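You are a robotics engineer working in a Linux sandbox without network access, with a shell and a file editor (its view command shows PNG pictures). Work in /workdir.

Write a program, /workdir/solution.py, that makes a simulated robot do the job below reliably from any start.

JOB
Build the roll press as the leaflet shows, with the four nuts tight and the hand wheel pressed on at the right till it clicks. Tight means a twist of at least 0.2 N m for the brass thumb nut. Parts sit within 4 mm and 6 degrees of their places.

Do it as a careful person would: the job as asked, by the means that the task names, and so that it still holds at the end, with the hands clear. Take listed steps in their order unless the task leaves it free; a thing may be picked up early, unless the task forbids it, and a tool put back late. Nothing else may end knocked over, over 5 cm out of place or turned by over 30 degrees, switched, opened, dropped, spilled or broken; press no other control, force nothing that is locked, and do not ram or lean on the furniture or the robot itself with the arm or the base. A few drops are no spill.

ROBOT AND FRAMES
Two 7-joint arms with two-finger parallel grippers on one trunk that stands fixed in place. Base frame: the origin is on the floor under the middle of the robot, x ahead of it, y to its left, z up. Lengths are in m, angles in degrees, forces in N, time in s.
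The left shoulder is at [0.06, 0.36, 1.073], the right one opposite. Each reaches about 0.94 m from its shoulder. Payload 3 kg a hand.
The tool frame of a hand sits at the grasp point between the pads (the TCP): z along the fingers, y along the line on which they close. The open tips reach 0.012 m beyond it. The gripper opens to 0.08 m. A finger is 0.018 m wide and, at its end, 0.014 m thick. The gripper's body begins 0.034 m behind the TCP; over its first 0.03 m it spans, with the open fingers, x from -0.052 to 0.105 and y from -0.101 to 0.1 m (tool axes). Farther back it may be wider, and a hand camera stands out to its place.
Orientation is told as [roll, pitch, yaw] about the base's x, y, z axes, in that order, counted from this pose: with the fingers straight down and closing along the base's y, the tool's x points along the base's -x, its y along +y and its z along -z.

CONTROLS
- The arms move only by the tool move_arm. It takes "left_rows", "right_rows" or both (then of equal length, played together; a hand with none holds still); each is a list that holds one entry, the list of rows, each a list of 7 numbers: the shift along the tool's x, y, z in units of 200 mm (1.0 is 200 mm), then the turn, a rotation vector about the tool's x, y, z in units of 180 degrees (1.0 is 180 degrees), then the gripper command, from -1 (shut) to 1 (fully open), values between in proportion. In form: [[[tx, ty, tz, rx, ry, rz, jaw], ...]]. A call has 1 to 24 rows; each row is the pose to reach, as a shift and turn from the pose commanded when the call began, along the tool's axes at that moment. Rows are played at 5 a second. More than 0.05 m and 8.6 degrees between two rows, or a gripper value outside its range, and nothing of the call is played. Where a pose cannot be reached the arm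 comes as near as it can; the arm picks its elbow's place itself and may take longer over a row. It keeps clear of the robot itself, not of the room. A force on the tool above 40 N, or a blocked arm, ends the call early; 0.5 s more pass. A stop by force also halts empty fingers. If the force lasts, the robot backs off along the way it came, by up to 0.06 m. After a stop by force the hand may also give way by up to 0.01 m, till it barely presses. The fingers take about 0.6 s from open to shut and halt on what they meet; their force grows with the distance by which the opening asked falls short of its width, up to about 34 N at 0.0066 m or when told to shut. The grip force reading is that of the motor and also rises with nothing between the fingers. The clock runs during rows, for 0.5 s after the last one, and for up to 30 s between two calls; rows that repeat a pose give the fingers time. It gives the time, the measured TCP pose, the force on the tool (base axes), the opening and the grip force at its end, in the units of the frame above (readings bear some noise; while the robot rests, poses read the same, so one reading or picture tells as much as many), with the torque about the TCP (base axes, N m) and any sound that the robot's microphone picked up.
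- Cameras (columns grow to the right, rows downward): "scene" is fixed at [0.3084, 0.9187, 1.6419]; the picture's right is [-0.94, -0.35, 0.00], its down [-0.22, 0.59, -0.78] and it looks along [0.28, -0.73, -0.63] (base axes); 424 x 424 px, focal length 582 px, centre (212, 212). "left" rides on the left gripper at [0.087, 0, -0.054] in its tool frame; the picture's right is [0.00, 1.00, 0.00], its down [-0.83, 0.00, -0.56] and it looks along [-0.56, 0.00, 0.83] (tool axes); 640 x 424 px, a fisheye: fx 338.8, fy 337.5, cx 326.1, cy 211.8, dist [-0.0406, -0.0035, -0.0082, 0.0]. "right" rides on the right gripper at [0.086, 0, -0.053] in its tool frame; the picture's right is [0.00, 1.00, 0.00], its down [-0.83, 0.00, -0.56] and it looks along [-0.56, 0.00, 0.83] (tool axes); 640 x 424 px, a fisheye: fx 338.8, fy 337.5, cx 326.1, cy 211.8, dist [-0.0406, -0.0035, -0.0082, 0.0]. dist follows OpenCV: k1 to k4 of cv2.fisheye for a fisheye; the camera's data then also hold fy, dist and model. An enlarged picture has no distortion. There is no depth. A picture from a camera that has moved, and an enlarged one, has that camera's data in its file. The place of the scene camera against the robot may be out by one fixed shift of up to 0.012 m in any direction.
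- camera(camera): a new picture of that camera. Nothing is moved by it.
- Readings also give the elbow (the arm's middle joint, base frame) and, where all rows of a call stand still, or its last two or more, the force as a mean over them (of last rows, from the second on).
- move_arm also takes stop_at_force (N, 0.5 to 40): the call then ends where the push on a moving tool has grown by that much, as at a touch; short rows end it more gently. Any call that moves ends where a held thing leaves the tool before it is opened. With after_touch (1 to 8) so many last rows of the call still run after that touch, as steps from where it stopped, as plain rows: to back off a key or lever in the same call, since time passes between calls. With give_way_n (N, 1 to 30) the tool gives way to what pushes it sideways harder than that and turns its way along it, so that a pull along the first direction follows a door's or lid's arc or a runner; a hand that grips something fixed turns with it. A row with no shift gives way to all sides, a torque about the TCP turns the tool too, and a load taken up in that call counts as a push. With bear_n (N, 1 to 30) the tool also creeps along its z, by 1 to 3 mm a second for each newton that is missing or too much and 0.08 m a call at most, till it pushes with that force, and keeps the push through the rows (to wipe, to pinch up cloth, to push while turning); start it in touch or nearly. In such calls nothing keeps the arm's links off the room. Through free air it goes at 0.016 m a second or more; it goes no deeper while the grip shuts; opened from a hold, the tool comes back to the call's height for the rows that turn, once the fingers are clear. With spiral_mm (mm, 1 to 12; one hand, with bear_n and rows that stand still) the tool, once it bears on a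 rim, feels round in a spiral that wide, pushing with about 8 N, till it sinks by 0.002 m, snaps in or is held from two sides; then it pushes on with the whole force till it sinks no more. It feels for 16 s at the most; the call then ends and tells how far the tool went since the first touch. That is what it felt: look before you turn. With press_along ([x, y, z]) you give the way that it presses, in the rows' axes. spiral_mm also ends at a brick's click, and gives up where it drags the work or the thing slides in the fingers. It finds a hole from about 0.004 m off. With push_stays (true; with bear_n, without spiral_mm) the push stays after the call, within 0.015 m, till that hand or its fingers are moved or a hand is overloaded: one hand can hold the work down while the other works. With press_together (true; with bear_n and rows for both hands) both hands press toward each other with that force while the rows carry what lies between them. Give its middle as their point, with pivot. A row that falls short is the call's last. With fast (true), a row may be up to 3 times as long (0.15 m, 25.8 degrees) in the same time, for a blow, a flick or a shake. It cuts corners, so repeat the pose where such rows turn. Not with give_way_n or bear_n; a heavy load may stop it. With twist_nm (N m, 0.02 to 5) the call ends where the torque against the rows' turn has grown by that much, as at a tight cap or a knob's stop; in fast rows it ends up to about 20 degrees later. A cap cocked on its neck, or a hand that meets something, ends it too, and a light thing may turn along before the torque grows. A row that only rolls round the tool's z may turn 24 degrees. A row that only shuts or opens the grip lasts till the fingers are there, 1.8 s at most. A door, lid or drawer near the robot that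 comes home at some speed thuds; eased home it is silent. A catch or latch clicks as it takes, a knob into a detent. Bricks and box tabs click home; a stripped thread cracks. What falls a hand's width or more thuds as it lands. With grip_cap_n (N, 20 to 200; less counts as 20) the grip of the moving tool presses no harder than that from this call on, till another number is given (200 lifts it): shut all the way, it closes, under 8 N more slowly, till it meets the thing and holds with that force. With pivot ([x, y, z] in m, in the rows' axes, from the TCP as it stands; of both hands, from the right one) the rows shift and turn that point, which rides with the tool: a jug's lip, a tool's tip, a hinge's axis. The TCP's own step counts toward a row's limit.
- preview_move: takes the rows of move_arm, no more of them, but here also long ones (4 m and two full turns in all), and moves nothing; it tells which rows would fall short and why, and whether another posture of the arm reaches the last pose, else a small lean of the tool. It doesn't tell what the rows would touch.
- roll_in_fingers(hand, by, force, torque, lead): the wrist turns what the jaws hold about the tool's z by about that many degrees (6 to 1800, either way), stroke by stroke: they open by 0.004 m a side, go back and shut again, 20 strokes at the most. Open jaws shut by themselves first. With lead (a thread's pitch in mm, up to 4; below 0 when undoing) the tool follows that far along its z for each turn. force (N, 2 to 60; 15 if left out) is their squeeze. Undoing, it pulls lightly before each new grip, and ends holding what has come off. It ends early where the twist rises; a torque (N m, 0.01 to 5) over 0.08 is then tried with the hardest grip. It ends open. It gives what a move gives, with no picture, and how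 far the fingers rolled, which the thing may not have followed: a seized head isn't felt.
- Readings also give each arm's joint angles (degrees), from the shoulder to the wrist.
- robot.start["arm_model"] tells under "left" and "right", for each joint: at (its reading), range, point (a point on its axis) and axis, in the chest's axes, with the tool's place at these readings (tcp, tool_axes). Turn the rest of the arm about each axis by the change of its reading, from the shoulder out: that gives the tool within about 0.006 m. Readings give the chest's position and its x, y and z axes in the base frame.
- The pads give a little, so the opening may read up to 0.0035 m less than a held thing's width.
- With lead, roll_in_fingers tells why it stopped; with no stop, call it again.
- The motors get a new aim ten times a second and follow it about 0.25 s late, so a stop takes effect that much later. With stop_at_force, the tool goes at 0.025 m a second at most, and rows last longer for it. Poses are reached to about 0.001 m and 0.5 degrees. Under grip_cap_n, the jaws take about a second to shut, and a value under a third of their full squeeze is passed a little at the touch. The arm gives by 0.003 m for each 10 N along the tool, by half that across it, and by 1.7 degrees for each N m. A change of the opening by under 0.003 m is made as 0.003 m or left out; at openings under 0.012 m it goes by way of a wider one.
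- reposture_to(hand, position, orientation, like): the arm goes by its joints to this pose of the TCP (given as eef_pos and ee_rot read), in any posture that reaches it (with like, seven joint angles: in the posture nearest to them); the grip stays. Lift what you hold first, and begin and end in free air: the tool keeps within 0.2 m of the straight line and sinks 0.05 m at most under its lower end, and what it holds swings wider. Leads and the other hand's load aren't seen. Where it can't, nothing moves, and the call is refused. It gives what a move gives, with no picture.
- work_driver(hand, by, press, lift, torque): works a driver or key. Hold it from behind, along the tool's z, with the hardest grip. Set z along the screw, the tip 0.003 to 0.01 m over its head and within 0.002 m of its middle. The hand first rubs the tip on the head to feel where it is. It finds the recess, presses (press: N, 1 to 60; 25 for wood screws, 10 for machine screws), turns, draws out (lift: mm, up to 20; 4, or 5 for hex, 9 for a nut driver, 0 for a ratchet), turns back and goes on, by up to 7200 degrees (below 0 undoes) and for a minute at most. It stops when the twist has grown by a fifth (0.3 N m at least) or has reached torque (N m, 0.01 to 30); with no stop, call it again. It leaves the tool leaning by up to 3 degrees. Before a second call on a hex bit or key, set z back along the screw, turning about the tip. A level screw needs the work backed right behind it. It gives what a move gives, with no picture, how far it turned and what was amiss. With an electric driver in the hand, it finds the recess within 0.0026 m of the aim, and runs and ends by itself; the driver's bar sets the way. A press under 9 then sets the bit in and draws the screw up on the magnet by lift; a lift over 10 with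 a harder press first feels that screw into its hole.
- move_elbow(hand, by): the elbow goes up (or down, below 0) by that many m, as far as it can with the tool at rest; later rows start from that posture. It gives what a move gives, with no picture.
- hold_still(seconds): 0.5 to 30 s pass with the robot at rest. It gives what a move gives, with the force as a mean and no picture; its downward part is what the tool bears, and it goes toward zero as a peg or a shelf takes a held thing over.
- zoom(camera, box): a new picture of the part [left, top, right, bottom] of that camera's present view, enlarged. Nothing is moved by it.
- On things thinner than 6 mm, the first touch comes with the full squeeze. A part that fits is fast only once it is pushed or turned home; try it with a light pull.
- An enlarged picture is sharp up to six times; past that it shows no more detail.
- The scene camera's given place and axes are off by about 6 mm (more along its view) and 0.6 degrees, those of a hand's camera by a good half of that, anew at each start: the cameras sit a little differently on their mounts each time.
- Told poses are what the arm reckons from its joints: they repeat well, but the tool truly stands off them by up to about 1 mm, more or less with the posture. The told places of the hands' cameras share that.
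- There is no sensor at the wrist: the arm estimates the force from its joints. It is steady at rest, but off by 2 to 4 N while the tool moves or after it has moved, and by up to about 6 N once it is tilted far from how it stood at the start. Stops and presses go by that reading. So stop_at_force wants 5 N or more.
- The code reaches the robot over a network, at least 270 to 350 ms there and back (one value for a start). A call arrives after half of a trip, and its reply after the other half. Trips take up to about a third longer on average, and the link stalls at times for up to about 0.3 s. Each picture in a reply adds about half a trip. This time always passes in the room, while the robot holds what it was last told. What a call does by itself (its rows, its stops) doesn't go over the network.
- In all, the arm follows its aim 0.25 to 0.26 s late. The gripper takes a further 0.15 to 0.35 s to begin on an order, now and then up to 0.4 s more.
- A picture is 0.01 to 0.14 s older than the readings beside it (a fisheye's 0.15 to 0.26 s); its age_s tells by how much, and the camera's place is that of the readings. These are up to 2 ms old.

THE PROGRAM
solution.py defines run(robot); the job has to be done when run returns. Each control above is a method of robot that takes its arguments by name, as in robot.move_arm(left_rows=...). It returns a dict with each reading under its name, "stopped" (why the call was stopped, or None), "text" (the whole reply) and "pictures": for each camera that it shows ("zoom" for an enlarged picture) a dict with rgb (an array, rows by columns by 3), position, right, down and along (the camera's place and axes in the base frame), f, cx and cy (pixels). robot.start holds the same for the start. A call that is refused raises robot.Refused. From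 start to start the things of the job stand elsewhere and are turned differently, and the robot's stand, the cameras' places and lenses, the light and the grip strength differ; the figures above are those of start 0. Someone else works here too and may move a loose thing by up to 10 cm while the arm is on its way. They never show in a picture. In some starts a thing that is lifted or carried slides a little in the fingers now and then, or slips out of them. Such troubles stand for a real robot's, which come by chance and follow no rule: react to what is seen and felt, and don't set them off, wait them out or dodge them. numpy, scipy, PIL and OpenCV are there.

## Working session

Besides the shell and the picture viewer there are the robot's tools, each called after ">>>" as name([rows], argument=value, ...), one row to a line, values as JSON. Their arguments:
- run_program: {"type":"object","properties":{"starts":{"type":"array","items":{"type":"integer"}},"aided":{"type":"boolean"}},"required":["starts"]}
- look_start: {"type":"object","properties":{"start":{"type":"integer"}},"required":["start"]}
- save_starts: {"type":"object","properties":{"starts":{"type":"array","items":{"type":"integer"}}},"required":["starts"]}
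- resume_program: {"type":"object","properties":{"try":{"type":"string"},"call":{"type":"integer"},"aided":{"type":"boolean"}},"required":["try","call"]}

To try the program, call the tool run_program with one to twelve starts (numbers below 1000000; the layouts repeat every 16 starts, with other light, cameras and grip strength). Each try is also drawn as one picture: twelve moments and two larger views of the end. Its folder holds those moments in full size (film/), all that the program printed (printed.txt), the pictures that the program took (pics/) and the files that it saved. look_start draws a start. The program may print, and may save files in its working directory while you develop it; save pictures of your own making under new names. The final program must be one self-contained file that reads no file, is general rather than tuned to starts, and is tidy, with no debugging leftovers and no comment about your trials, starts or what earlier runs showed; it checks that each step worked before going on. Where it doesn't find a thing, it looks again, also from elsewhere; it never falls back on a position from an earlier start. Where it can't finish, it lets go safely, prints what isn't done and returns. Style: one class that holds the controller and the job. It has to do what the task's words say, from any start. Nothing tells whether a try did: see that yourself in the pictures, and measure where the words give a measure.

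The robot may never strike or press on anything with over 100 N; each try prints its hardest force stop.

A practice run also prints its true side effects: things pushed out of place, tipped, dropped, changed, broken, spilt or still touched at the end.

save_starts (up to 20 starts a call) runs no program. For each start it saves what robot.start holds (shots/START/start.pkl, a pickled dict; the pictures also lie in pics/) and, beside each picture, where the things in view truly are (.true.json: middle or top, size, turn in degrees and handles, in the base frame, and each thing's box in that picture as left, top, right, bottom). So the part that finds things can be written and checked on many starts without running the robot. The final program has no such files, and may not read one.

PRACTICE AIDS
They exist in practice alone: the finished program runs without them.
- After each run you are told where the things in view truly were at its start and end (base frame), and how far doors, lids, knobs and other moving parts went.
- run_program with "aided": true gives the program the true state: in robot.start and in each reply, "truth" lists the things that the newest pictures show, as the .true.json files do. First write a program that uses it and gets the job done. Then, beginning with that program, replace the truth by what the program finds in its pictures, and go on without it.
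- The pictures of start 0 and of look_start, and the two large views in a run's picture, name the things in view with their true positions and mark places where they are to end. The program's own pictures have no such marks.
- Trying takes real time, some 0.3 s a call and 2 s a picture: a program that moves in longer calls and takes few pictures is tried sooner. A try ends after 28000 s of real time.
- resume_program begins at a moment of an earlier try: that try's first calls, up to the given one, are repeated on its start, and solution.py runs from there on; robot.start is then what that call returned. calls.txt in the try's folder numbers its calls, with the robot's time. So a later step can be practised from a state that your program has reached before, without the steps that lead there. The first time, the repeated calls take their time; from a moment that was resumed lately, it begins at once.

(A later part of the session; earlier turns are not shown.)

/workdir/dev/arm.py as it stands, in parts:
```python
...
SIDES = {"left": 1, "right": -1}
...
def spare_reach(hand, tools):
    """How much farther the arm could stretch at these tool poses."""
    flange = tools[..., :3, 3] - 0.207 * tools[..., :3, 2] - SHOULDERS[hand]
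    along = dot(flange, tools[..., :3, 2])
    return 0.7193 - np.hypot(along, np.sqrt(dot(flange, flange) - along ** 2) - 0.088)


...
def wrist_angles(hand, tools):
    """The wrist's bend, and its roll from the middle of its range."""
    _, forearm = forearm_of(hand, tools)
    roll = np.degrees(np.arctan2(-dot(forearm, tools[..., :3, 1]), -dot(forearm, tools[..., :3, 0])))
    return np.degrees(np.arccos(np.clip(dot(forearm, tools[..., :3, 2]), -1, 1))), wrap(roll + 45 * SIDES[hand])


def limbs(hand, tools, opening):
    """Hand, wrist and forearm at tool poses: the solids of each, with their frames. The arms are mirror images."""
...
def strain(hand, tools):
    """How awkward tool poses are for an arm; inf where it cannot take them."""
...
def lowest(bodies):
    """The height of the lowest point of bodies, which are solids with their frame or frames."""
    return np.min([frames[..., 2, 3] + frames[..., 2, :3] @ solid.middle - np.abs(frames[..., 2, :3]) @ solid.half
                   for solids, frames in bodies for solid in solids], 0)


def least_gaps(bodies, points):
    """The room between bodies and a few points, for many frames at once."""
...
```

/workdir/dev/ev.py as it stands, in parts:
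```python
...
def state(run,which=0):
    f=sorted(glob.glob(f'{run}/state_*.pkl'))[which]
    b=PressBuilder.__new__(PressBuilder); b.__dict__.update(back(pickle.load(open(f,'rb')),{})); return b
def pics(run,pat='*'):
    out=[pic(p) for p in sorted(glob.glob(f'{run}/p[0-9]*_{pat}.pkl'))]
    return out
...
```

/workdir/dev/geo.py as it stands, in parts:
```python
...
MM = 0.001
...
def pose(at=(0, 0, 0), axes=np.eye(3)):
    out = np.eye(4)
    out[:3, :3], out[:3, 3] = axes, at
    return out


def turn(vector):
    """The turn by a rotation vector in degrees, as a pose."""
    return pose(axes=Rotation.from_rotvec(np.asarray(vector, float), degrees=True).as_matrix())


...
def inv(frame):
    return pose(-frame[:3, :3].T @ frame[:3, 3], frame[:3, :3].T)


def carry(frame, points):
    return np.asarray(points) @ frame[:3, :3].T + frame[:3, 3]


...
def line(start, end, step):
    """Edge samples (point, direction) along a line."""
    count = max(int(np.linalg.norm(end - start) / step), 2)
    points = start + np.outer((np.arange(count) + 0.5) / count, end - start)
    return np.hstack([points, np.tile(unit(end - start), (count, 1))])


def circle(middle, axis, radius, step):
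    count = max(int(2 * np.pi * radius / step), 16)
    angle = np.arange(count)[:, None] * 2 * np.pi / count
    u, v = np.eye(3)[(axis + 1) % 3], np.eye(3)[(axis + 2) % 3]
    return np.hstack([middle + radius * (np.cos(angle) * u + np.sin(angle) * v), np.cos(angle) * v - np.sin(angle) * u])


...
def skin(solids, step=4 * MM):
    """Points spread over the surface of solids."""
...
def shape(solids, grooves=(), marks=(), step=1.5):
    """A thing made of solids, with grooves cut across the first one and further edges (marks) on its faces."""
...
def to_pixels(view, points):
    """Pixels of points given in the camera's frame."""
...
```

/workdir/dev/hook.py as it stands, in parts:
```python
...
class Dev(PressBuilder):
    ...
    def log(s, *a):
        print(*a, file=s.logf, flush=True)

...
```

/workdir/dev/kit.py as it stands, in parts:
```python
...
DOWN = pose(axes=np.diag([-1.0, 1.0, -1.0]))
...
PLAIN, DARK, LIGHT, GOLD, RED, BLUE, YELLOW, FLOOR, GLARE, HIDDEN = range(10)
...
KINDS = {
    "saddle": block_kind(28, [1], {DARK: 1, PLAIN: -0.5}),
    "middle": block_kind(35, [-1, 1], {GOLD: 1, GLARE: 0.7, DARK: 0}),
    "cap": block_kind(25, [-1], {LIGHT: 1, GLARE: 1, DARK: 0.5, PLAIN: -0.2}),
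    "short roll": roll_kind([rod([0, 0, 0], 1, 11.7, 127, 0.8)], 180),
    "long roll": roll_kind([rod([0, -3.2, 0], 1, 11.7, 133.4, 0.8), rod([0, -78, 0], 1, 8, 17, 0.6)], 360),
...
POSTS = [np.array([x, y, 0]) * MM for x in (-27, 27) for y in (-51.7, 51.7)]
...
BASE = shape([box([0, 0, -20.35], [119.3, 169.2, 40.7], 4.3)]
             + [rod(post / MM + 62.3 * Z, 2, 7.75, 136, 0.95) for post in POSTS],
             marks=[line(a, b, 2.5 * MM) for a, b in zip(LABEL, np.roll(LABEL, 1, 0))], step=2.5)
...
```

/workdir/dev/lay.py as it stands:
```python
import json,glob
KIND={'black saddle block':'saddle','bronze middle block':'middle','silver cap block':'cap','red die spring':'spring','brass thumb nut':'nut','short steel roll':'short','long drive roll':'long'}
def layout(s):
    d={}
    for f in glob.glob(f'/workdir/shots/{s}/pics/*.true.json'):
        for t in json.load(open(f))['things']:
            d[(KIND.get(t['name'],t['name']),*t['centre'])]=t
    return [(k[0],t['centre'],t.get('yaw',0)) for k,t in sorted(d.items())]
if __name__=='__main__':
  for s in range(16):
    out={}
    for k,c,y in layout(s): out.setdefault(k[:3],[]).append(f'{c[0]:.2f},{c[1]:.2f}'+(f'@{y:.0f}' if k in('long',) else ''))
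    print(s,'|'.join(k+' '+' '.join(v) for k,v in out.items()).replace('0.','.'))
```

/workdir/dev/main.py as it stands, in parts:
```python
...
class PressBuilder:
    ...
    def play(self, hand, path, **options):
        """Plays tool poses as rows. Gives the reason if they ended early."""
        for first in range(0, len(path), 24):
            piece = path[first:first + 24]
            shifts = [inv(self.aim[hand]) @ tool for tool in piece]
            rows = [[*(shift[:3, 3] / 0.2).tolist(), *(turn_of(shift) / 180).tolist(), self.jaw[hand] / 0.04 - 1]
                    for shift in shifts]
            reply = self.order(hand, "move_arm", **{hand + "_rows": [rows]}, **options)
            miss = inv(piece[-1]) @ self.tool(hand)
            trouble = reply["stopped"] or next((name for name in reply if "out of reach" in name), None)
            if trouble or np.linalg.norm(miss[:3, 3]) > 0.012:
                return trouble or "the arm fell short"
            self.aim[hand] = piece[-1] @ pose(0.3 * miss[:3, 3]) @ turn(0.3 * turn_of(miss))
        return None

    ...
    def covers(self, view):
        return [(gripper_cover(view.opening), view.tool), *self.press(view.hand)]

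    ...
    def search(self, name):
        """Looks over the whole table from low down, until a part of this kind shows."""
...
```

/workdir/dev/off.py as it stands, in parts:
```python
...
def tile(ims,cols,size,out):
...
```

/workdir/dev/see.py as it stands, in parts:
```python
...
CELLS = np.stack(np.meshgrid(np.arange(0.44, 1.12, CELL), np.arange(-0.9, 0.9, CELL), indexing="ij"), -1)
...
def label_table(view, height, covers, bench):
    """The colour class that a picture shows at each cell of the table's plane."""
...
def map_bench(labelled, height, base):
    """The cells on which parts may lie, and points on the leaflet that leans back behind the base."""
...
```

```bash
cd /workdir && sed -n '/== short/,$p' runs/009_start5/log.txt | grep -v -E "^  File|^    " | cut -c1-230
```

```text
== short roll #61 t157.3 real219
 plan[5.6s] short roll right c44 w34 pick 811.2 -210.3 765.0 108 0 -0 -> press 780.5 0.1 809.4 90 -0 -6
  #62 t169.6 l travel<park 637.7 545.1 1009.3 -21 -0 -3 e[ 0.51  0.53 -0.83] 0.5 F[-0.1 -1.8  0.7] w35.9 q[-22  12   4 113   0  52 -39]  
  #63 t171.9 l travel<park 600.3 700.5 1019.3 20 0 0 e[ 0.3  0.5 -0.7] 0.4 F[ 0.  -1.5  1.2] w35.9 q[-27  18  -6 102   2  60 -14]  
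  #64 t177.9 r travel<approach 811.0 -209.9 830.9 108 -0 -0 e[-0.18  0.41  0.9 ] 0.4 F[ 0.4 -0.7 -0.2] w44.0 q[  3  58  13  66 -13  58 -90]  
  #65 pic 23 approach
  saw[0.8s] long/0(749,-230,18) s0.68 f0.38; shor/0(811,-212,18) s0.53 f0.51 | n 15 -> 15
 plan[5.1s] short roll right c38 w34 pick 811.2 -211.7 765.0 108 0 -0 -> press 780.5 0.1 809.4 90 -0 -6
  #66 t185.5 r pick_up<fit_one 811.9 -212.3 804.7 108 0 -0 e[ 0.67 -0.64  0.7 ] 0.3 F[0.3 0.4 0. ] w44.0 q[  3  61  13  64 -13  56 -91]  
  #67 t188.0 r pick_up<fit_one 810.6 -211.0 764.7 108 0 0 e[-0.63  0.66 -0.3 ] 0.3 F[ 1.2 -0.6  0.1] w44.0 q[  3  65  12  62 -14  54 -91]  
  #68 t189.6 r set_jaws<pick_up 811.0 -211.0 765.2 108 -0 0 e[-0.04  0.46  0.29] 0.4 F[-2.3  0.3 -0.6] w33.5 q[  4  65  12  61 -14  55 -91]  
  #69 t190.9 r pick_up<fit_one 810.8 -211.7 789.8 108 -0 0 e[-0.23 -0.38 -0.2 ] 0.3 F[ 0.8 -0.1 -6.6] w33.5 q[  3  62  13  63 -14  56 -91]  
  #70 t194.6 r travel<put_on 779.8 0.3 944.1 90 -0 -6 e[-0.74  0.18 -0.69] 0.4 F[ 0.1 -1.1 -6.9] w33.5 q[ 21  56  12  52 -14  67 -58]  
  #71 pic 24 check_hold
  hold short roll [-0.34  1.08  1.81] [-0.04 -1.18  0.06]
!! setback: the short roll has slid too far in the fingers
  #72 t199.2 r travel<set_down 639.0 151.8 789.0 90 -0 -0 e[-1.  -0.2  0.1] 0.3 F[ 0.7 -1.  -6.1] w33.5 q[ 34  64  13  60 -14  57 -43]  
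  #73 pic 25 check_hold
  hold short roll [0.11 0.06 0.16] [-0.    0.3  -0.15]
  #74 t202.4 r set_down<put_aside 641.0 151.9 759.6 90 -1 -0 e[-0.14  0.09 -0.27] 0.2 F[ 0.5 -0.1 -4.9] w33.5 q[ 35  69  12  56 -15  57 -43]  
  #75 t204.2 r set_jaws<let_go 640.6 151.4 759.5 90 -1 -0 e[-0.5  -0.44 -0.29] 0.1 F[ 0.8  0.2 -0.4] w44.5 q[ 35  69  12  56 -15  57 -43]  
  #76 t206.1 r let_go<set_down 641.1 152.5 824.5 90 -1 -0 e[ 0.2  -0.2  -0.19] 0.1 F[ 0.4 -1.3 -1. ] w44.5 q[ 34  61  13  60 -14  61 -43]  
  #77 pic 26 set_down
  saw[1.1s] shor/0(633,152,-0) s0.44 f0.66; spri/0(691,86,0) s0.95 f0.87 | n 14 -> 15
== short roll #77 t206.1 real283
 plan[8.5s] short roll right c38 w34 pick 633.2 151.8 758.9 90 0 -0 -> press 780.5 0.1 809.4 90 -0 -6
  #78 t217.3 r pick_up<fit_one 633.6 152.2 798.7 90 0 -0 e[0.39 0.37 0.8 ] 0.2 F[ 0.5 -0.6 -0.6] w44.5 q[ 34  62  13  63 -14  57 -42]  
  #79 t219.7 r pick_up<fit_one 633.0 151.8 758.3 90 0 0 e[-0.21 -0.03 -0.6 ] 0.2 F[-0.1  0.4  0.5] w44.5 q[ 34  67  13  60 -14  54 -42]  
  #80 t221.3 r set_jaws<pick_up 633.0 151.5 758.4 90 0 -0 e[-0.15 -0.32 -0.32] 0.1 F[0.9 0.9 0.1] w33.5 q[ 34  67  13  60 -14  54 -42]  
  #81 t222.6 r pick_up<fit_one 633.4 151.3 782.9 90 0 0 e[ 0.3  -0.42 -0.72] 0.1 F[ 0.3 -0.5 -8.7] w33.5 q[ 34  64  13  62 -14  56 -42]  
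  #82 t226.3 r travel<put_on 780.3 -0.2 944.5 90 -0 -6 e[-0.24 -0.32 -0.29] 0.3 F[ 1.  -0.2 -8.2] w33.5 q[ 21  56  12  52 -14  67 -58]  
  #83 pic 27 check_hold
  hold short roll [-1.14  1.08  0.78] [-0.04 -1.06  0.08]
!! setback: the short roll has slid too far in the fingers
  #84 t230.8 r travel<set_down 639.1 -221.9 789.1 60 1 2 e[-0.96  0.13  0.2 ] 0.5 F[ 0.1 -1.  -7.3] w33.5 q[  7  35   6 115  -4  33 -45]  
  #85 pic 28 check_hold
  hold short roll [0.1  0.05 0.71] [ 0.    0.99 -0.25]
  #86 t233.8 r set_down<put_aside 639.5 -223.1 759.0 60 1 2 e[-1.08  0.42 -0.37] 0.2 F[ 0.6 -1.6 -5.3] w33.5 q[  7  38   6 114  -4  29 -44]  
  #87 t235.7 r set_jaws<let_go 639.5 -223.1 759.1 60 1 2 e[-0.75  0.29 -0.16] 0.1 F[ 0.3 -1.9  0. ] w44.5 q[  7  39   6 114  -4  29 -44]  
  #88 t237.6 r let_go<set_down 641.4 -224.4 824.6 60 1 2 e[-0.59 -0.06  0.43] 0.1 F[ 0.9 -0.6 -1.6] w44.5 q[  6  30   7 116  -4  36 -45]  
  #89 pic 29 set_down
  saw[1.3s] nut/0(656,-333,0) s0.90 f0.84; cap/0(652,-211,61) s0.42 f0.81 | n 14 -> 15
== short roll #89 t237.6 real328
  #90 t243.6 r travel<park 598.3 -700.2 1020.2 -20 0 -0 e[-1.7 -0.2  0.2] 0.2 F[ 0.7 -0.9 -0.9] w44.5 q[-17  18 -17 102   6  60 -16]  
  #91 t249.2 l travel<look_over 622.2 182.4 949.7 -17 -0 -0 e[ 0.33  0.33 -0.3 ] 0.3 F[-0.6  0.1  3.5] w79.4 q[  3  16  15 118  -6  47   4]  
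  #92 pic 30 look_over
  saw[3.3s] midd/0(855,393,160) s0.82 f0.81; midd/0(761,297,97) s0.81 f0.80; whee/0(754,186,0) s0.87 f0.87; cap/0(610,-3,156) s0.81 f0.45; cap/0(640,314,135) s0.66 f0.68; nut/0(595,-62,0) s0.92 f0.96; spri/0(628,-150,0) s0.77 f1.0
  #93 t256.8 l travel<look_over 653.8 209.5 950.0 -80 0 -0 e[ 0.75  0.12 -0.  ] 0.4 F[-1.2 -0.1  1.7] w79.4 q[ -8  20  24 112 -11  50 -59]  
  #94 pic 31 look_over
  saw[2.0s] midd/0(761,298,96) s0.80 f0.86; whee/0(754,187,0) s0.75 f0.87 | n 15 -> 15
  #95 t263.7 l travel<park 599.9 699.9 1020.2 20 -0 0 e[-0.1 -0.1  0.2] 0.2 F[ 0.8 -0.1  0.5] w79.4 q[-30  18  -3 102   1  60 -13]  
  #96 t269.0 r travel<look_over 622.1 -182.2 949.7 18 -0 -0 e[ 0.23 -0.11 -0.3 ] 0.1 F[ 0.6 -0.1  0.3] w80.0 q[ 12  15   6 117  -2  47   2]  
  #97 pic 32 look_over
  saw[1.3s] cap/0(612,-4,156) s0.86 f0.68; shor/0(646,-226,149) s0.63 f0.56; nut/0(680,-393,0) s0.96 f0.87; spri/0(795,-482,0) s0.84 f0.97; nut/0(597,-63,0) s0.89 f0.90; spri/0(747,-366,0) s0.88 f0.93; spri/0(629,-150,0) s0.95 f0.
 plan[5.3s] short roll right c42 w34 pick 646.5 -225.8 758.9 59 1 2 -> press 780.5 0.1 809.4 90 -0 -6
  #98 t279.7 r travel<approach 648.2 -227.6 823.4 59 1 2 e[-0.28 -0.62 -0.46] 0.1 F[ 0.7  0.2 -1.4] w44.0 q[  4  31   8 114  -5  36 -44]  
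  #99 pic 33 approach
  saw[0.5s] shor/0(646,-226,150) s0.53 f0.63 | n 15 -> 15
 plan[4.6s] short roll right c38 w34 pick 646.4 -226.0 758.9 60 1 2 -> press 780.5 0.1 809.4 90 -0 -6
  #100 t286.5 r pick_up<fit_one 647.9 -226.4 798.0 60 1 2 e[0.28 0.33 0.13] 0.1 F[ 0.6 -0.7  0.4] w44.0 q[  4  35   8 114  -6  34 -44]  
  #101 t288.9 r pick_up<fit_one 646.5 -225.8 758.4 60 1 2 e[ 0.05  0.24 -0.5 ] 0.1 F[ 0.6 -0.9  0. ] w44.0 q[  5  40   7 112  -7  30 -43]  
  #102 t290.6 r set_jaws<pick_up 646.3 -226.1 758.6 60 1 2 e[-0.16 -0.13 -0.15] 0.1 F[-0.5 -1.8  2.1] w33.5 q[  5  39   7 112  -7  30 -43]  
  #103 t291.8 r pick_up<fit_one 645.6 -226.2 783.2 60 1 2 e[-0.81 -0.19 -0.5 ] 0.1 F[ 0.8 -0.9 -8.4] w33.5 q[  5  36   8 114  -6  32 -43]  
  #104 t295.5 r travel<put_on 780.6 -0.3 944.8 90 0 -6 e[ 0.06 -0.42  0.01] 0.1 F[-0.1 -1.5 -7.5] w33.5 q[ 20  56  13  52 -15  68 -57]  
  #105 pic 34 check_hold
  hold short roll [-0.46  1.08  0.96] [-0.04 -1.15  0.09]
!! setback: the short roll has slid too far in the fingers
  #106 t300.1 r travel<set_down 640.0 133.4 789.0 90 0 -0 e[-0.  -0.6  0.1] 0.0 F[ 0.1 -0.3 -7.2] w33.5 q[ 31  62  15  66 -16  55 -43]  
  #107 pic 35 check_hold
  hold short roll [0.04 0.01 0.05] [ 0.    0.07 -0.09]
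  #108 t303.1 r set_down<put_aside 641.6 133.9 759.1 90 -1 -0 e[0.51 0.29 0.19] 0.4 F[ 0.4 -0.2 -6.6] w33.5 q[ 32  66  14  62 -16  54 -43]  
  #109 t305.0 r set_jaws<let_go 641.7 134.0 759.3 90 -1 0 e[0.46 0.3  0.33] 0.3 F[ 0.4  0.1 -0.9] w44.5 q[ 32  66  14  61 -16  55 -43]  
  #110 t306.9 r let_go<set_down 641.3 134.8 824.3 90 -1 0 e[-0.04 -0.22  0.24] 0.0 F[-0.1  0.1 -2. ] w44.5 q[ 31  59  15  65 -16  59 -43]  
  #111 pic 36 set_down
  saw[1.2s] shor/0(636,134,-0) s0.48 f0.65; spri/0(691,86,0) s0.93 f0.90 | n 14 -> 15
== short roll #111 t306.9 real419
 plan[8.5s] short roll right c38 w34 pick 636.0 133.5 758.9 90 0 -0 -> press 780.5 0.1 809.4 90 -0 -6
  #112 t318.2 r pick_up<fit_one 635.0 133.9 798.2 90 -0 -0 e[-1.04  0.39  0.3 ] 0.4 F[ 1.2 -0.4 -0.8] w44.5 q[ 31  60  14  68 -16  55 -42]  
  #113 t320.6 r pick_up<fit_one 636.4 133.7 759.6 90 -0 -0 e[0.36 0.19 0.7 ] 0.3 F[ 1.4 -1.4 -1.2] w44.5 q[ 32  64  14  65 -16  52 -42]  
  #114 t322.8 r set_jaws<pick_up 636.5 133.5 759.3 90 0 0 e[ 0.35 -0.07  0.19] 0.3 F[ 1.2 -2.6  0.1] w33.5 q[ 31  64  14  65 -16  53 -42]  
  #115 t324.2 r pick_up<fit_one 636.1 133.5 783.5 90 0 0 e[-0.15 -0.05 -0.67] 0.2 F[ 0.5 -0.2 -7.4] w33.5 q[ 31  62  15  67 -16  54 -42]  
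  #116 t327.9 r travel<put_on 780.5 0.2 944.9 90 -0 -6 e[-0.04  0.08  0.11] 0.1 F[-0.8  0.1 -7.4] w33.5 q[ 20  56  13  52 -15  68 -57]  
  #117 pic 37 check_hold
  hold short roll [-0.96  1.09  1.47] [-0.04 -1.    0.03]
!! setback: the short roll has slid too far in the fingers
Traceback (most recent call last):
AttributeError: 'Record' object has no attribute 'tool'

END t327.9 real448
```

```bash
cd /workdir && cat > dev/sm.py <<'EOF'
import sys,re
# compact summary of a log: python3 dev/sm.py [-v] runs/...
v='-v' in sys.argv
for run in [a for a in sys.argv[1:] if a!='-v']:
    L=open(run+'/log.txt').read().split('\n'); out=[]; cur=None
    for l in L:
        s=l.strip()
        if s.startswith('=='):
            m=s.split(); cur=[f'{m[1][:4]}{[x for x in m if x[0]=="#"][0]}'],[]; out.append(cur); cur[0].append('')
        elif cur is None:
            if s.startswith('!!') or 'Error' in s: print(run,s[:150])
        elif s.startswith('plan'):
            m=re.match(r'plan\[.*?\] (.*?) (left|right) c(\d+) w(\d+) pick (\S+) (\S+) (\S+) (\S+) (\S+) (\S+) -> (\w+) (\S+) (\S+) (\S+) (\S+) (\S+) (\S+)',s)
            if m:
                g=m.groups(); h=lambda a,b:round((float(a)**2+float(b)**2)**.5)
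                cur[0][1]=f'{g[1][0]}c{g[2]} l{h(g[8],g[9])}>{h(g[15],g[16])}'+('T' if g[10]=='TABLE' else '')
                if g[10]=='TABLE': cur[1].append('TABLE')
            else: cur[1].append('noplan')
        elif s.startswith('!!'): cur[1].append(s[2:90])
        elif s.startswith('seen') and v: cur[0].append(re.sub(r'\s+',' ',s.split(None,2)[2] if 'roll' not in s else s.split(None,3)[3]))
        elif s.startswith('hold') and v: cur[0].append('h'+re.sub(r'\s+',' ',s[s.index('['):]))
        elif 'Error' in s or s.startswith('END'): cur[1].append(s[:120])
        elif s.startswith('#') and ('stopped in' in s or 'out of reach' in s or 'heard' in s or 'left the tool' in s):
            m=s.split(); what='heard '+s.split("'heard': ")[1][:20] if 'heard' in s else 'reach' if 'out of reach' in s else 'stop'
            cur[1].append(f'{m[0]}{m[3].split("<")[0]}:{what}')
    print(run[5:]+':',(' | ' if not v else '\n  ').join(' '.join(a+b) for a,b in out if v or b or (a[1] and int(re.search(r'c(\d+)',a[1]).group(1))>70)))
EOF
python3 dev/sm.py -v runs/009_start2 | cut -c1-200; sed -n '/== tighten #238/,/== nut/p' runs/009_start0/log.txt | cut -c1-330;  sed -n '/== tighten #299/,/== wheel/p' runs/009_start0/log.txt | cut -c1-330
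```

```text
009_start2: sadd#36 rc22 l5>5 h[ 0.15 -0.06 1.4 ] [-0.2 -0.2 -0.19] 0.99 [ 1.45 0.47 -2.21]
  sadd#51 lc46 l15>15 h[-0.85 -0.68 1.47] [ 0.04 0.34 -0.09] 0.99 [-0.06 -0.11 -1.33]
  shor#65 rc63 l16>0 h[-0.6 0.08 1.5 ] [-0.01 -0.77 0.17] 0.87 [ 0.1 1.48 -1.85]
  midd#80 lc26 l15>15 h[-1.02 -0.8 2.36] [-0.03 0.22 -0.28] 0.96 [-0.68 0.68 -2.48]
  midd#95 lc56 l40>40 h[-0.29 -0.91 2.22] [ 0.04 -2.52 -0.12] 0.89 [-0.6 0.58 -2.94]
  long#109 rc11 l2>0 h[0.42 0.13 1.13] [-0. -0.61 -0.3 ] 0.91 [ 0.15 1.07 -2.29]
  cap#124 rc41 l25>25 h[ 0.34 -0.03 1.5 ] [ 0.11 0.09 -0.3 ] 0.96 [-0.59 0.83 -2.49]
  cap#137 lc79 l40>40 h[-0.85 -0.87 2.81] [ 0.09 -0.19 -0.29] 0.94 [-0.74 0.11 -2.74]
  spri#154 rc1 l0>0 h[-1.74 0.07 0.73] [ 0.02 -0.23 0. ] 0.97 [-0.08 0.61 -2.23]
  spri#169 rc0 l0>0 h[-0.17 0.05 1.46] [-0.01 0. 0. ] 1.0 [-0.18 0.64 -2.19]
  spri#182 rc0 l0>0 h[0.4 0.02 0.78] [-0.02 -0.05 -0. ] 1.0 [-0.28 1. -1.76]
  spri#195 rc10 l10>10 h[-0.26 0.03 1.75] [0.09 0.26 0.02] 0.97 [-0.98 0.33 -1.78]
  nut#208 rc0 l0>0 h[-1.29 0.06 0.71] [0. 0.1 0. ] 0.96 [ 0.15 -0.21 -1.16] #218feel_in:stop
  tigh#221  0.95 [ 0.24 -0.29 -1.26]
  nut#228 rc5 l0>0 h[-0.61 0.03 1.37] [ 0.02 -0.16 0. ] 0.93 [ 0.15 0.2 -1.24] #238feel_in:stop
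  tigh#241  0.99 [ 0.2 -0.2 -1.51]
  nut#248 rc10 l0>0 h[-1.77 0.05 0.93] [-0.01 -0.32 -0. ] 0.99 [ 0.12 0.31 -0.81]
  tigh#261  0.94 [ 0.26 0.27 -1.58]
  nut#268 rc16 l10>10 h[-0.84 0.04 1.22] [-0.05 0.51 -0.01] 0.98 [ 0. 0.32 -1.14] #278feel_in:stop
  tigh#281  0.96 [ 0.37 -0.2 -1.79]
  whee#288 rc39 l0>90 h[-0.92 0.11 0.97] [-0.06 -0.24 0. ] 0.97 [-0.11 1.39 -1.5 ] #300press_home:heard 'snap'} END t1398.3 real2934
== tighten #238 t579.0 real904
  #239 t581.2 r travel<tighten 806.8 -152.9 949.7 61 0 0 e[-0.1   0.05  0.51] 0.2 F[0.8 0.2 1.5] w41.8 q[ 12  51   6  58  -5  70 -43]  
  #240 t583.5 r tighten<tighten 807.0 -153.2 913.8 61 0 0 e[ 0.1  -0.25 -0.39] 0.2 F[ 0.6 -0.7  0.5] w41.8 q[ 12  53   6  60  -5  67 -43]  
  #241 t648.0 r tighten<tighten 807.3 -153.1 909.9 -90 0 0  F[ 0.5 -0.1 -0.3] w38.9 q[ 23  54 -14  60  12  68 101]  {'fingers rolled': 1050.0, 'strokes': 7}
  #242 t709.4 r tighten<tighten 807.0 -151.9 907.3 -90 1 -0  F[0.2 0.4 0.1] w38.9 q[ 23  54 -13  62  12  65 100]  {'fingers rolled': 900.0, 'strokes': 6}
  #243 t753.6 r tighten<tighten 807.2 -152.6 906.7 88 1 -0  F[ 0.3 -1.   0.4] w38.7 q[  6  54  15  61 -13  66 -68] the twist at the wrist rose to the torque asked for {'fingers rolled': 235.0, 'strokes': 5}
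  #244 t755.5 r tighten<tighten 806.9 -151.9 957.2 88 1 -0 e[-0.3  0.7  0.5] 0.0 F[-0.2 -0.7 -0.8] w38.7 q[  6  52  16  58 -12  71 -68]  
  #245 pic 59 confirm
  seen nut 0.94 [ 0.07 -0.14 -1.64]
== nut #245 t755.5 real1424
== tighten #299 t1223.4 real2608
  #300 t1226.0 r travel<tighten 806.5 -50.4 949.0 68 1 -2 e[-0.44 -0.85 -0.19] 0.4 F[0.6 0.2 0.6] w41.6 q[ 18  62  11  40 -10  76 -42]  
  #301 t1228.4 r tighten<tighten 806.1 -50.1 913.7 68 1 -2 e[-0.84 -0.55 -0.49] 0.3 F[ 1.9 -0.1  0.8] w41.6 q[ 18  63  11  44 -10  71 -42]  
  #302 t1294.7 r tighten<tighten 808.5 -47.6 910.6 -83 1 -2  F[1.8 0.2 1.2] w40.0 q[ 26  66  -9  39   9  74 104]  {'fingers rolled': 1050.0, 'strokes': 7}
  #303 t1358.7 r tighten<tighten 806.4 -48.4 909.0 -84 1 -2  F[1.  0.2 0.6] w38.9 q[ 26  64  -9  42   9  72 104]  {'fingers rolled': 900.0, 'strokes': 6}
  #304 t1406.5 r tighten<tighten 806.6 -49.0 908.9 57 1 -2  F[1.  0.7 0.2] w38.7 q[ 19  65   9  41  -8  73 -32] the twist at the wrist rose to the torque asked for {'fingers rolled': 396.0, 'strokes': 5}
  #305 t1408.4 r tighten<tighten 805.1 -49.8 959.1 57 1 -2 e[ 0.34 -0.04  0.43] 0.0 F[1.1 1.1 0.2] w38.7 q[ 19  63   9  37  -7  78 -32]  
  #306 pic 71 confirm
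  seen nut 0.99 [-0.16  0.4  -1.45]
== wheel #306 t1408.4 real3049
```

```bash
cd /workdir && cat > /tmp/lay2.py <<'EOF'
import sys; sys.path.insert(0,'/workdir/dev')
from lay import layout
import numpy as np, cv2
BY={0:-.1,2:-.1,4:-.1,11:-.1,14:-.1,1:.1,8:.1,12:.1,7:.2}
im=np.full((520,1500,3),255,np.uint8)
col={'saddle':(0,0,0),'middle':(0,120,200),'cap':(150,150,150),'spring':(0,0,255),'nut':(0,200,230),'short':(255,0,0),'long':(255,120,0)}
def P(x,y): return (int(750-y*1000),int(520-(x-0.5)*1000))
cv2.rectangle(im,P(.72,.085),P(.84,-.085),(255,0,0),1)
far=[]
for s in range(16):
    by=BY.get(s,0)
    for k,c,yaw in layout(s):
        if k not in col: continue
        y=c[1]-by
        if k in('saddle','middle','cap'):
            d=0.038*np.array([np.cos(np.radians(yaw+90)),np.sin(np.radians(yaw+90))]); cv2.line(im,P(c[0]-d[0],y-d[1]),P(c[0]+d[0],y+d[1]),col[k],3)
        else: cv2.circle(im,P(c[0],y),7,col[k],-1)
        cv2.putText(im,str(s),P(c[0]+.005,y-.008),0,0.35,(0,130,0),1)
        r=min(np.hypot(c[0]-.06,c[1]-.36),np.hypot(c[0]-.06,c[1]+.36))
        if r>0.83: far.append((round(r,3),s,k))
cv2.imwrite('/workdir/v/lay.png',im); print(sorted(far)[::-1])
EOF
python3 /tmp/lay2.py
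```

```text
[(np.float64(0.88), 10, 'middle'), (np.float64(0.865), 1, 'cap'), (np.float64(0.863), 0, 'middle'), (np.float64(0.861), 8, 'spring'), (np.float64(0.861), 3, 'cap'), (np.float64(0.859), 14, 'spring'), (np.float64(0.858), 4, 'saddle'), (np.float64(0.856), 6, 'saddle'), (np.float64(0.855), 3, 'short'), (np.float64(0.854), 15, 'short'), (np.float64(0.853), 11, 'saddle'), (np.float64(0.852), 13, 'short'), (np.float64(0.848), 2, 'short'), (np.float64(0.841), 10, 'saddle'), (np.float64(0.835), 11, 'middle'), (np.float64(0.834), 1, 'nut'), (np.float64(0.833), 9, 'cap'), (np.float64(0.832), 7, 'short'), (np.float64(0.832), 0, 'short'), (np.float64(0.831), 4, 'middle')]
```

View /workdir/v/lay.png

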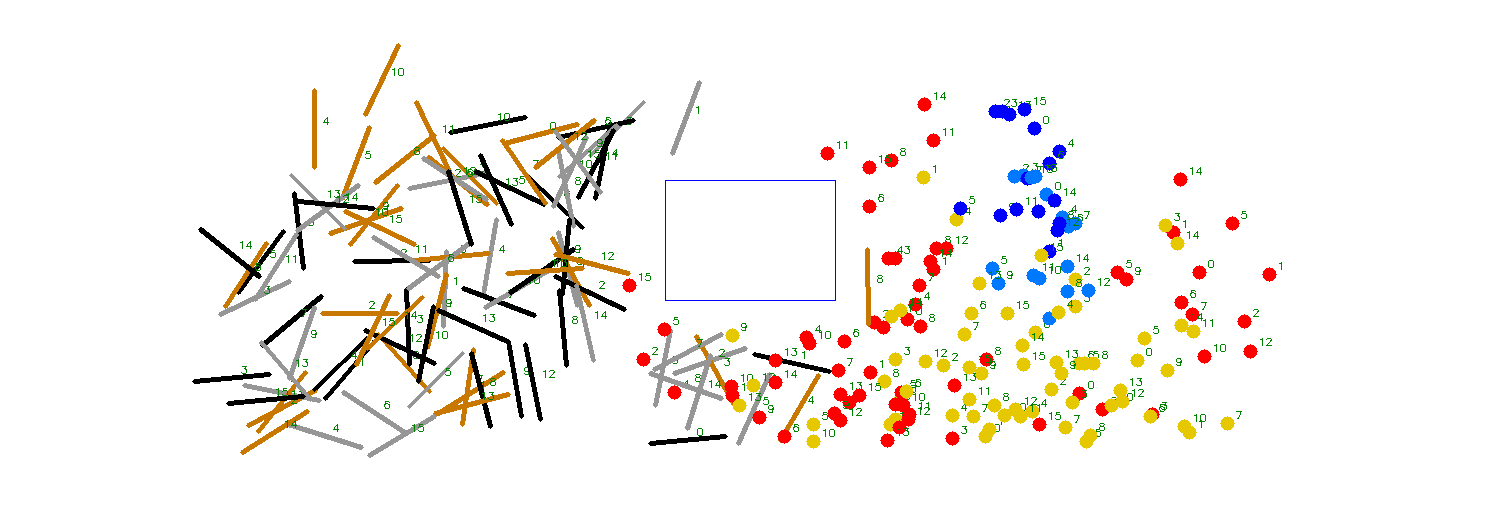

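```bash
cd /workdir && cat > /tmp/grid.py <<'EOF'
exec(open('/workdir/dev/ev.py').read())
import sys
from multiprocessing import Pool
for r in ['007_start0','007_start1','007_start11','007_start7','007_start3']:
    pass
rng=np.random.default_rng(0)
def pts(by,stack):
    base=pose([.78,by,.78])
    P=[carry(base,np.array([post+z*Z for post in POSTS for z in np.arange(0.005,0.131,0.0125)]))]
    B=carry(base,skin(BASE.solids[:1],15*MM)); B=B[B[:,2]>0.775]
    S=np.array([[x,y,z] for x in(-38,0,38) for y in(-62,-42,42,62) for z in (10,35,60,88)])*MM
    if stack: B=np.vstack([B,carry(base,S),carry(base,np.array([[0,-86,62.5]])*MM)])
    return P[0],B
def best(name,x,y,yaw,by,free,N=3000):
    P,B=pts(by,name in('spring','nut'))
    w={'cap':20,'spring':18,'nut':25.7,'middle':20}[name]; top={'cap':25,'spring':25,'nut':16,'middle':35}[name]
    out=-1
    for hand in SIDES:
        if np.hypot(x-.06,y-SIDES[hand]*.36)>0.95: continue
        blk=name in('cap','middle')
        pitch=rng.uniform(-40,40,N); roll=rng.uniform(-1,1,N)*free['roll']; sk=rng.uniform(-1,1,N)*free['yaw']+180*rng.integers(0,2,N) if blk else rng.uniform(0,360,N)
        aside=rng.uniform(-1,1,N)*free['aside']; along=rng.uniform(-1,1,N)*(free['along'] if blk else 0)
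        R=(Rotation.from_euler('z',yaw+sk,degrees=True)*Rotation.from_matrix(DOWN[:3,:3])*Rotation.from_euler('y',pitch,degrees=True)*Rotation.from_euler('x',roll,degrees=True)).as_matrix()
        T=np.tile(np.eye(4),(N,1,1)); T[:,:3,:3]=R
        T[:,:3,3]=np.array([x,y,.74+top-(5 if name!='nut' else 0)*MM*1000*0])*[1,1,0]+[0,0,.74+(top-5 if name!='nut' else 15)*MM]
        T[:,:3,3]+=aside[:,None]*MM*R[:,:,1]+along[:,None]*MM*np.array([np.cos(np.radians(yaw)),np.sin(np.radians(yaw)),0])
        ok=np.isfinite(strain(hand,T)); T=T[ok]
        if not len(T): continue
        op=min(w+16+2*free['aside'],80)*MM
        bod=limbs(hand,T,op); ok=lowest(bod)>.742; T=T[ok]
        if not len(T): continue
        bod=limbs(hand,T,op)
        g=least_gaps(bod,P)-0.004; o=np.argsort(-g)[:60]; T=T[o]; g=g[o]
        g=np.minimum(g,least_gaps(limbs(hand,T,op),B))
        out=max(out,g.max())
    return out
F={'now':dict(roll=24,yaw=24,aside=0,along=0),'aside':dict(roll=24,yaw=24,aside=22,along=0),'aside0':dict(roll=0,yaw=0,aside=22,along=0),'all':dict(roll=24,yaw=24,aside=22,along=28)}
def case(a): return [best(*a,F[k]) for k in F]
if __name__=='__main__':
  print(list(F))
  for a in [('cap',.902,.164,-21,.1),('spring',.867,-.177,0,-.1),('middle',.886,.109,105,-.1)]: print(a,np.array(case(a))*1000)
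  for name in('cap','spring','nut'):
    C=[]
    while len(C)<90:
        by=rng.choice([-.1,0,.1,.2]); x=rng.uniform(.66,.93); y=by+rng.uniform(-.2,.2); yaw=rng.uniform(0,180)
        p=carry(pose([x,y,0])@turn(yaw*Z),KINDS[name].points)
        d=np.linalg.norm(np.maximum(np.abs(p[:,:2]-[.78,by])-[.06,.085],0),axis=1).min()
        if d>0.017 and min(np.hypot(x-.06,y-.36),np.hypot(x-.06,y+.36))<0.88: C.append((name,x,y,yaw,by))
    R=np.array(Pool(2).map(case,C))*1000
    print(name,'infeasible share',(R<1).mean(0))
    for c,r in zip(C,R):
        if r[1]<1: print('   ',np.round(c[1:],2),r.round(0))
EOF
OMP_NUM_THREADS=1 timeout 570 python3 /tmp/grid.py
```

```text
['now', 'aside', 'aside0', 'all']
('cap', 0.902, 0.164, -21, 0.1) [-16.101  -9.669 -17.147 -13.538]
('spring', 0.867, -0.177, 0, -0.1) [-4.138 -1.658 -0.345 -4.485]
('middle', 0.886, 0.109, 105, -0.1) [101.518  94.409  92.475 128.875]
cap infeasible share [0.111 0.144 0.222 0.111]
    [  0.81   0.07 154.49   0.2 ] [11. -0.  2.  1.]
    [ 0.92  0.17 72.83  0.1 ] [-1000. -1000. -1000. -1000.]
    [  0.89   0.11 136.65   0.  ] [-3. -2. -6.  2.]
    [  0.89  -0.18 129.97  -0.1 ] [-26. -29. -28. -22.]
    [ 0.91  0.19 34.69  0.1 ] [-24. -19. -31. -14.]
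    [ 0.89  0.29 55.28  0.2 ] [-24. -18. -17. -14.]
    [  0.89   0.13 131.81   0.2 ] [-26. -26. -24. -17.]
    [ 0.91  0.14 83.75  0.  ] [-1000. -1000. -1000. -1000.]
    [ 0.9   0.25 60.54  0.1 ] [  6.   0. -20.   8.]
    [  0.9    0.2  165.78   0.1 ] [ 1. -5. -7.  2.]
    [  0.87  -0.04 123.97   0.1 ] [-1000. -1000. -1000. -1000.]
    [0.79 0.08 5.33 0.2 ] [ 2. -0. -1.  1.]
    [ 0.89  0.07 75.68 -0.1 ] [-1000. -1000. -1000. -1000.]
spring infeasible share [0.167 0.167 0.167 0.156]
    [  0.87   0.18 116.91   0.1 ] [-3. -0.  0. -2.]
    [  0.88   0.19 111.91   0.2 ] [-16. -15. -13. -15.]
    [ 0.87 -0.12 87.1  -0.1 ] [-21. -22. -20. -22.]
    [ 0.87 -0.06 35.72  0.  ] [-21. -19. -13. -14.]
    [  0.91  -0.22 134.72  -0.1 ] [ 2. -8. -1. -4.]
    [ 0.89  0.19 41.99  0.2 ] [-22. -18. -14. -15.]
    [  0.91  -0.18 139.08  -0.1 ] [-18. -21. -17. -19.]
    [ 0.87 -0.05 40.6  -0.1 ] [-21. -23. -19. -21.]
    [  0.87   0.1  105.     0.  ] [-2. -2. -0.  4.]
    [ 0.93  0.21 17.51  0.1 ] [-13. -16.  -7. -16.]
    [  0.93   0.24 119.85   0.2 ] [-44. -42. -40. -41.]
    [ 0.9  -0.13 61.33 -0.1 ] [-30. -27. -20. -30.]
    [ 0.91  0.16 71.99  0.1 ] [-26. -25. -25. -28.]
    [  0.82   0.09 141.58   0.2 ] [ 1. -2. -0. -0.]
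    [ 0.87  0.11 14.24  0.1 ] [-21. -21. -20. -21.]
nut infeasible share [0.422 0.411 0.367 0.389]
    [ 0.85  0.07 55.82 -0.1 ] [-1000. -1000. -1000. -1000.]
    [  0.8    0.08 103.44   0.2 ] [ -4.  -8.  -0. -13.]
    [ 0.88 -0.07  4.5   0.1 ] [-1000. -1000. -1000. -1000.]
    [ 0.86 -0.15 88.63  0.  ] [-1000. -1000. -1000. -1000.]
    [  0.87   0.06 175.52  -0.1 ] [-1000. -1000. -1000. -1000.]
    [ 0.83  0.07 57.7   0.2 ] [-1000. -1000.   -10. -1000.]
    [  0.89   0.14 146.61   0.1 ] [-1000. -1000. -1000. -1000.]
    [ 0.9   0.23 99.7   0.1 ] [-1000. -1000. -1000. -1000.]
    [ 0.91 -0.22 32.8  -0.1 ] [-1000. -1000. -1000. -1000.]
    [0.89 0.36 4.7  0.2 ] [-1000. -1000. -1000. -1000.]
    [ 0.88 -0.07 65.61  0.1 ] [-1000. -1000. -1000. -1000.]
    [ 0.88  0.09 92.27  0.1 ] [-1000. -1000. -1000. -1000.]
    [ 0.89  0.16 43.01  0.1 ] [-1000. -1000. -1000. -1000.]
    [  0.89  -0.23 104.65  -0.1 ] [-1000. -1000. -1000. -1000.]
    [  0.87   0.05 135.24   0.1 ] [-1000. -1000. -1000. -1000.]
    [ 0.9  -0.21 99.37 -0.1 ] [-1000. -1000. -1000. -1000.]
    [0.88 0.13 2.88 0.2 ] [-1000. -1000. -1000. -1000.]
    [  0.87  -0.17 130.92   0.  ] [-1000. -1000. -1000. -1000.]
    [  0.89   0.19 146.23   0.2 ] [-1000. -1000. -1000. -1000.]
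    [ 0.88 -0.03 13.87  0.1 ] [-1000. -1000. -1000. -1000.]
    [ 0.86  0.18 89.02  0.  ] [-1000. -1000.    28. -1000.]
    [  0.91   0.39 132.19   0.2 ] [-1000. -1000. -1000. -1000.]
    [0.87 0.05 7.64 0.2 ] [-1000. -1000. -1000. -1000.]
    [  0.88  -0.18 167.4    0.  ] [-1000. -1000. -1000. -1000.]
    [ 0.88  0.34 60.32  0.2 ] [-1000. -1000.    -9. -1000.]
    [ 0.92  0.23 75.92  0.2 ] [-1000. -1000. -1000. -1000.]
    [  0.87  -0.13 150.93  -0.1 ] [-1000. -1000. -1000. -1000.]
    [ 0.68  0.28 93.33  0.2 ] [10. -2. 18.  5.]
    [  0.89   0.25 143.65   0.2 ] [-1000. -1000. -1000. -1000.]
    [ 0.88  0.11 42.42  0.  ] [-1000. -1000. -1000. -1000.]
    [  0.86  -0.2  114.21   0.  ] [-1000. -1000.    47.    23.]
    [ 0.83  0.04 50.24 -0.1 ] [-1000. -1000. -1000. -1000.]
    [ 0.86 -0.22 49.32 -0.1 ] [-1000. -1000.     4.    -9.]
    [ 0.91  0.21 80.1   0.2 ] [-1000. -1000. -1000. -1000.]
    [  0.87   0.09 120.61   0.  ] [-1000. -1000. -1000. -1000.]
    [  0.87   0.08 169.26   0.1 ] [-1000. -1000. -1000. -1000.]
    [  0.87   0.04 173.15  -0.1 ] [-1000. -1000. -1000. -1000.]
```

```bash
cd /workdir && cat > /tmp/opt.py <<'EOF'
exec(open('/workdir/dev/ev.py').read())
from multiprocessing import Pool
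rng=np.random.default_rng(0)
def pts(by,stack):
    base=pose([.78,by,.78])
    P=carry(base,np.array([post+z*Z for post in POSTS for z in np.arange(0.005,0.127,0.008)]))
    B=carry(base,skin(BASE.solids[:1],12*MM)); B=B[(B[:,2]>0.775)&((np.abs(B[:,0]-.78)>.05)|(np.abs(B[:,1]-by)>.075))]
    S=np.array([[x,y,z] for x in(-38,0,38) for y in(-62,-42,42,62) for z in (10,35,60,88)])*MM
    if stack: B=np.vstack([B,carry(base,S),carry(base,np.array([[0,-86,62.5]])*MM)])
    return P,B
def tools(name,x,y,yaw,p):
    top={'cap':25,'spring':25}[name]
    pitch,roll,sk,aside,along,lift=p.T
    R=(Rotation.from_euler('z',yaw+sk,degrees=True)*Rotation.from_matrix(DOWN[:3,:3])*Rotation.from_euler('y',pitch,degrees=True)*Rotation.from_euler('x',roll,degrees=True)).as_matrix()
    T=np.tile(np.eye(4),(len(p),1,1)); T[:,:3,:3]=R
    T[:,:3,3]=[x,y,.74+(top-5)*MM]; T[:,2,3]+=lift*MM
    T[:,:3,3]+=aside[:,None]*MM*R[:,:,1]+along[:,None]*MM*np.array([np.cos(np.radians(yaw)),np.sin(np.radians(yaw)),0])
    return T
def score(hand,T,op,P,B):
    bod=limbs(hand,T,op)
    g=np.minimum(least_gaps(bod,P)-0.004,least_gaps(bod,B))
    bend,roll=wrist_angles(hand,T)
    return g-3*np.maximum(.742-lowest(bod),0)-3*np.maximum(.002-spare_reach(hand,T),0)-0.002*np.maximum(np.abs(roll)-155,0)
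def run(a):
    (name,x,y,yaw,by,hand),key,lim,flip=a
    P,B=pts(by,name=='spring'); lim=np.array(lim,float)
    if name=='spring': lim[2]=90; lim[4]=0
    c=np.array([0,0,flip,0,0,0.]); op=min(36+2*lim[3],80)*MM
    p=c+rng.uniform(-1,1,(1200,6))*lim
    for it in range(9):
        s=score(hand,tools(name,x,y,yaw,p),op,P,B); o=np.argsort(-s)[:25]; e=p[o]
        p=np.vstack([e,np.clip(e[rng.integers(0,25,250)]+rng.normal(size=(250,6))*lim*0.25*0.7**it,c-lim,c+lim)])
    T=tools(name,x,y,yaw,e[:1]); G=[]
    for k,(solids,f) in enumerate(limbs(hand,T,op)):
        for n,sd in enumerate(solids): G.append((round(min(least_gaps([([sd],f)],P)[0]-.004,least_gaps([([sd],f)],B)[0])*1000),k,n))
    return f'{name} {key} {flip}: {s[o[0]]*1000:.1f} p{e[0].round(0)} bind {sorted(G)[:3]} sp{spare_reach(hand,T)[0]*1000:.0f} {np.round(wrist_angles(hand,T[0]))}'
F={'now':[40,24,24,0,0,3],'aside':[40,24,24,22,0,3],'along':[40,24,24,0,28,3],'all':[60,30,30,22,28,5],'rake':[70,40,90,28,32,6]}
if __name__=='__main__':
  for o in Pool(2).map(run,[(a,k,l,f) for a in [('cap',.902,.164,-21,.1,'left'),('spring',.867,-.177,0,-.1,'right')] for k,l in F.items() for f in(0,180) if not(a[0]=='spring' and k=='along')]): print(o)
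EOF
OMP_NUM_THREADS=1 timeout 570 python3 /tmp/opt.py
```

```text
cap now 0: -9.0 p[-32.  13.  -7.   0.   0.   3.] bind [(-9, 1, 0), (-1, 0, 6), (7, 0, 7)] sp2 [42.  3.]
cap now 180: -13.6 p[ 32.  -8. 201.   0.   0.   1.] bind [(-14, 0, 11), (-13, 0, 12), (-13, 1, 0)] sp16 [  18. -125.]
cap aside 0: -4.0 p[-29.  11. -15. -18.   0.   3.] bind [(-4, 0, 6), (-4, 0, 7), (-4, 1, 0)] sp3 [46. -2.]
cap aside 180: -10.8 p[ 31.   1. 196. -22.   0.   0.] bind [(-11, 0, 11), (-11, 0, 12), (-9, 1, 0)] sp16 [  23. -118.]
cap along 0: 1.8 p[-13.  14.  11.   0. -28.   3.] bind [(2, 1, 0), (4, 0, 7), (10, 0, 10)] sp2 [52. 35.]
cap along 180: 0.4 p[ 11. -15. 198.   0. -28.   3.] bind [(1, 1, 0), (2, 0, 11), (11, 0, 7)] sp2 [  52. -137.]
cap all 0: -1.9 p[-16.   7.  -6.   8. -28.   5.] bind [(-2, 0, 6), (-1, 0, 7), (-1, 1, 0)] sp2 [51. 19.]
cap all 180: 1.9 p[ 57. -23. 150.  13. -21.   5.] bind [(2, 0, 4), (2, 0, 6), (3, 0, 3)] sp2 [ 65. 133.]
cap rake 0: 7.7 p[-10.  18.  17. -21. -32.   6.] bind [(8, 0, 7), (8, 0, 10), (11, 0, 12)] sp3 [53. 41.]
cap rake 180: 11.7 p[  1. -30. 223.  28. -32.   6.] bind [(12, 0, 6), (12, 0, 8), (19, 0, 1)] sp3 [  52. -120.]
spring now 0: -0.1 p[ 38. -11. -83.   0.   0.   3.] bind [(0, 0, 4), (0, 0, 5), (6, 0, 6)] sp2 [  62. -118.]
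spring now 180: 6.7 p[  6.  15. 178.   0.   0.   3.] bind [(7, 0, 7), (7, 0, 11), (8, 0, 8)] sp2 [ 56. 132.]
spring aside 0: 4.7 p[ 17.  -5. -75. -18.   0.   3.] bind [(5, 0, 4), (5, 0, 5), (5, 0, 7)] sp3 [  62. -122.]
spring aside 180: 1.7 p[ 39.   8. 253. -22.   0.   3.] bind [(2, 0, 4), (2, 0, 6), (3, 0, 5)] sp12 [  61. -132.]
spring all 0: 6.0 p[ 59. -13. -79. -17.   0.   5.] bind [(6, 0, 4), (6, 0, 5), (7, 0, 10)] sp2 [  72. -107.]
spring all 180: 3.2 p[ 43.  13. 249. -18.   0.   3.] bind [(3, 0, 3), (3, 0, 4), (3, 0, 5)] sp6 [  65. -133.]
spring rake 0: 5.3 p[ -5.  -8.  -6. -26.   0.   6.] bind [(5, 1, 0), (7, 0, 10), (11, 0, 7)] sp2 [ 57. -57.]
spring rake 180: 9.6 p[-31.   6. 106.  27.   0.   4.] bind [(10, 0, 1), (11, 0, 0), (11, 0, 8)] sp2 [69. 66.]
```

```bash
cd /workdir && cat > /tmp/a.py <<'EOF'
exec(open('/workdir/dev/ev.py').read())
ims=[]
for r,i in (('007_start11',2),('007_start1',1)):
    b=state('runs/'+r); V=pics('runs/'+r,'survey_views')
    for v in V: v.eye=v.told@b.fix[v.hand]
    b.bench=np.abs(CELLS[...,0]-0.75)<0.2; b.cradle=None; b.loose=[]; b.ground=np.full(CELLS.shape[:2],HIDDEN,np.uint8)
    labelled=[label_table(v,b.table,b.covers(v),b.bench) for v in V]
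    bench,wall=map_bench(labelled,b.table,b.base['left'][:3,3])
    foot=wall[np.abs(wall[:,2]-b.table)<1e-6]; print(r,foot[[0,1,len(foot)//2,-2,-1],:2].ravel())
    v=V[3 if r.endswith('11') else 1]; im=v.rgb[:,:,::-1].copy()
    for f in (foot[1],foot[-2]):
      for lean,c in ((0.2,(0,0,255)),(0.4,(0,255,0)),(0.6,(255,0,0))):
        for p in to_pixels(v,carry(inv(v.eye),[f+[lean*u,0,u] for u in np.arange(0,.3,.02)])): cv2.circle(im,tuple(p.astype(int)),2,c,-1)
    ims.append(im)
cv2.imwrite('v/a.png',np.hstack(ims))
EOF
python3 /tmp/a.py
```

```text
007_start11 [ 1.108 -0.256  1.008 -0.244  0.976 -0.028  1.014  0.188  1.11   0.2  ]
007_start1 [ 1.118 -0.1    1.098 -0.088  0.982  0.176  1.06   0.428  1.094  0.44 ]
```

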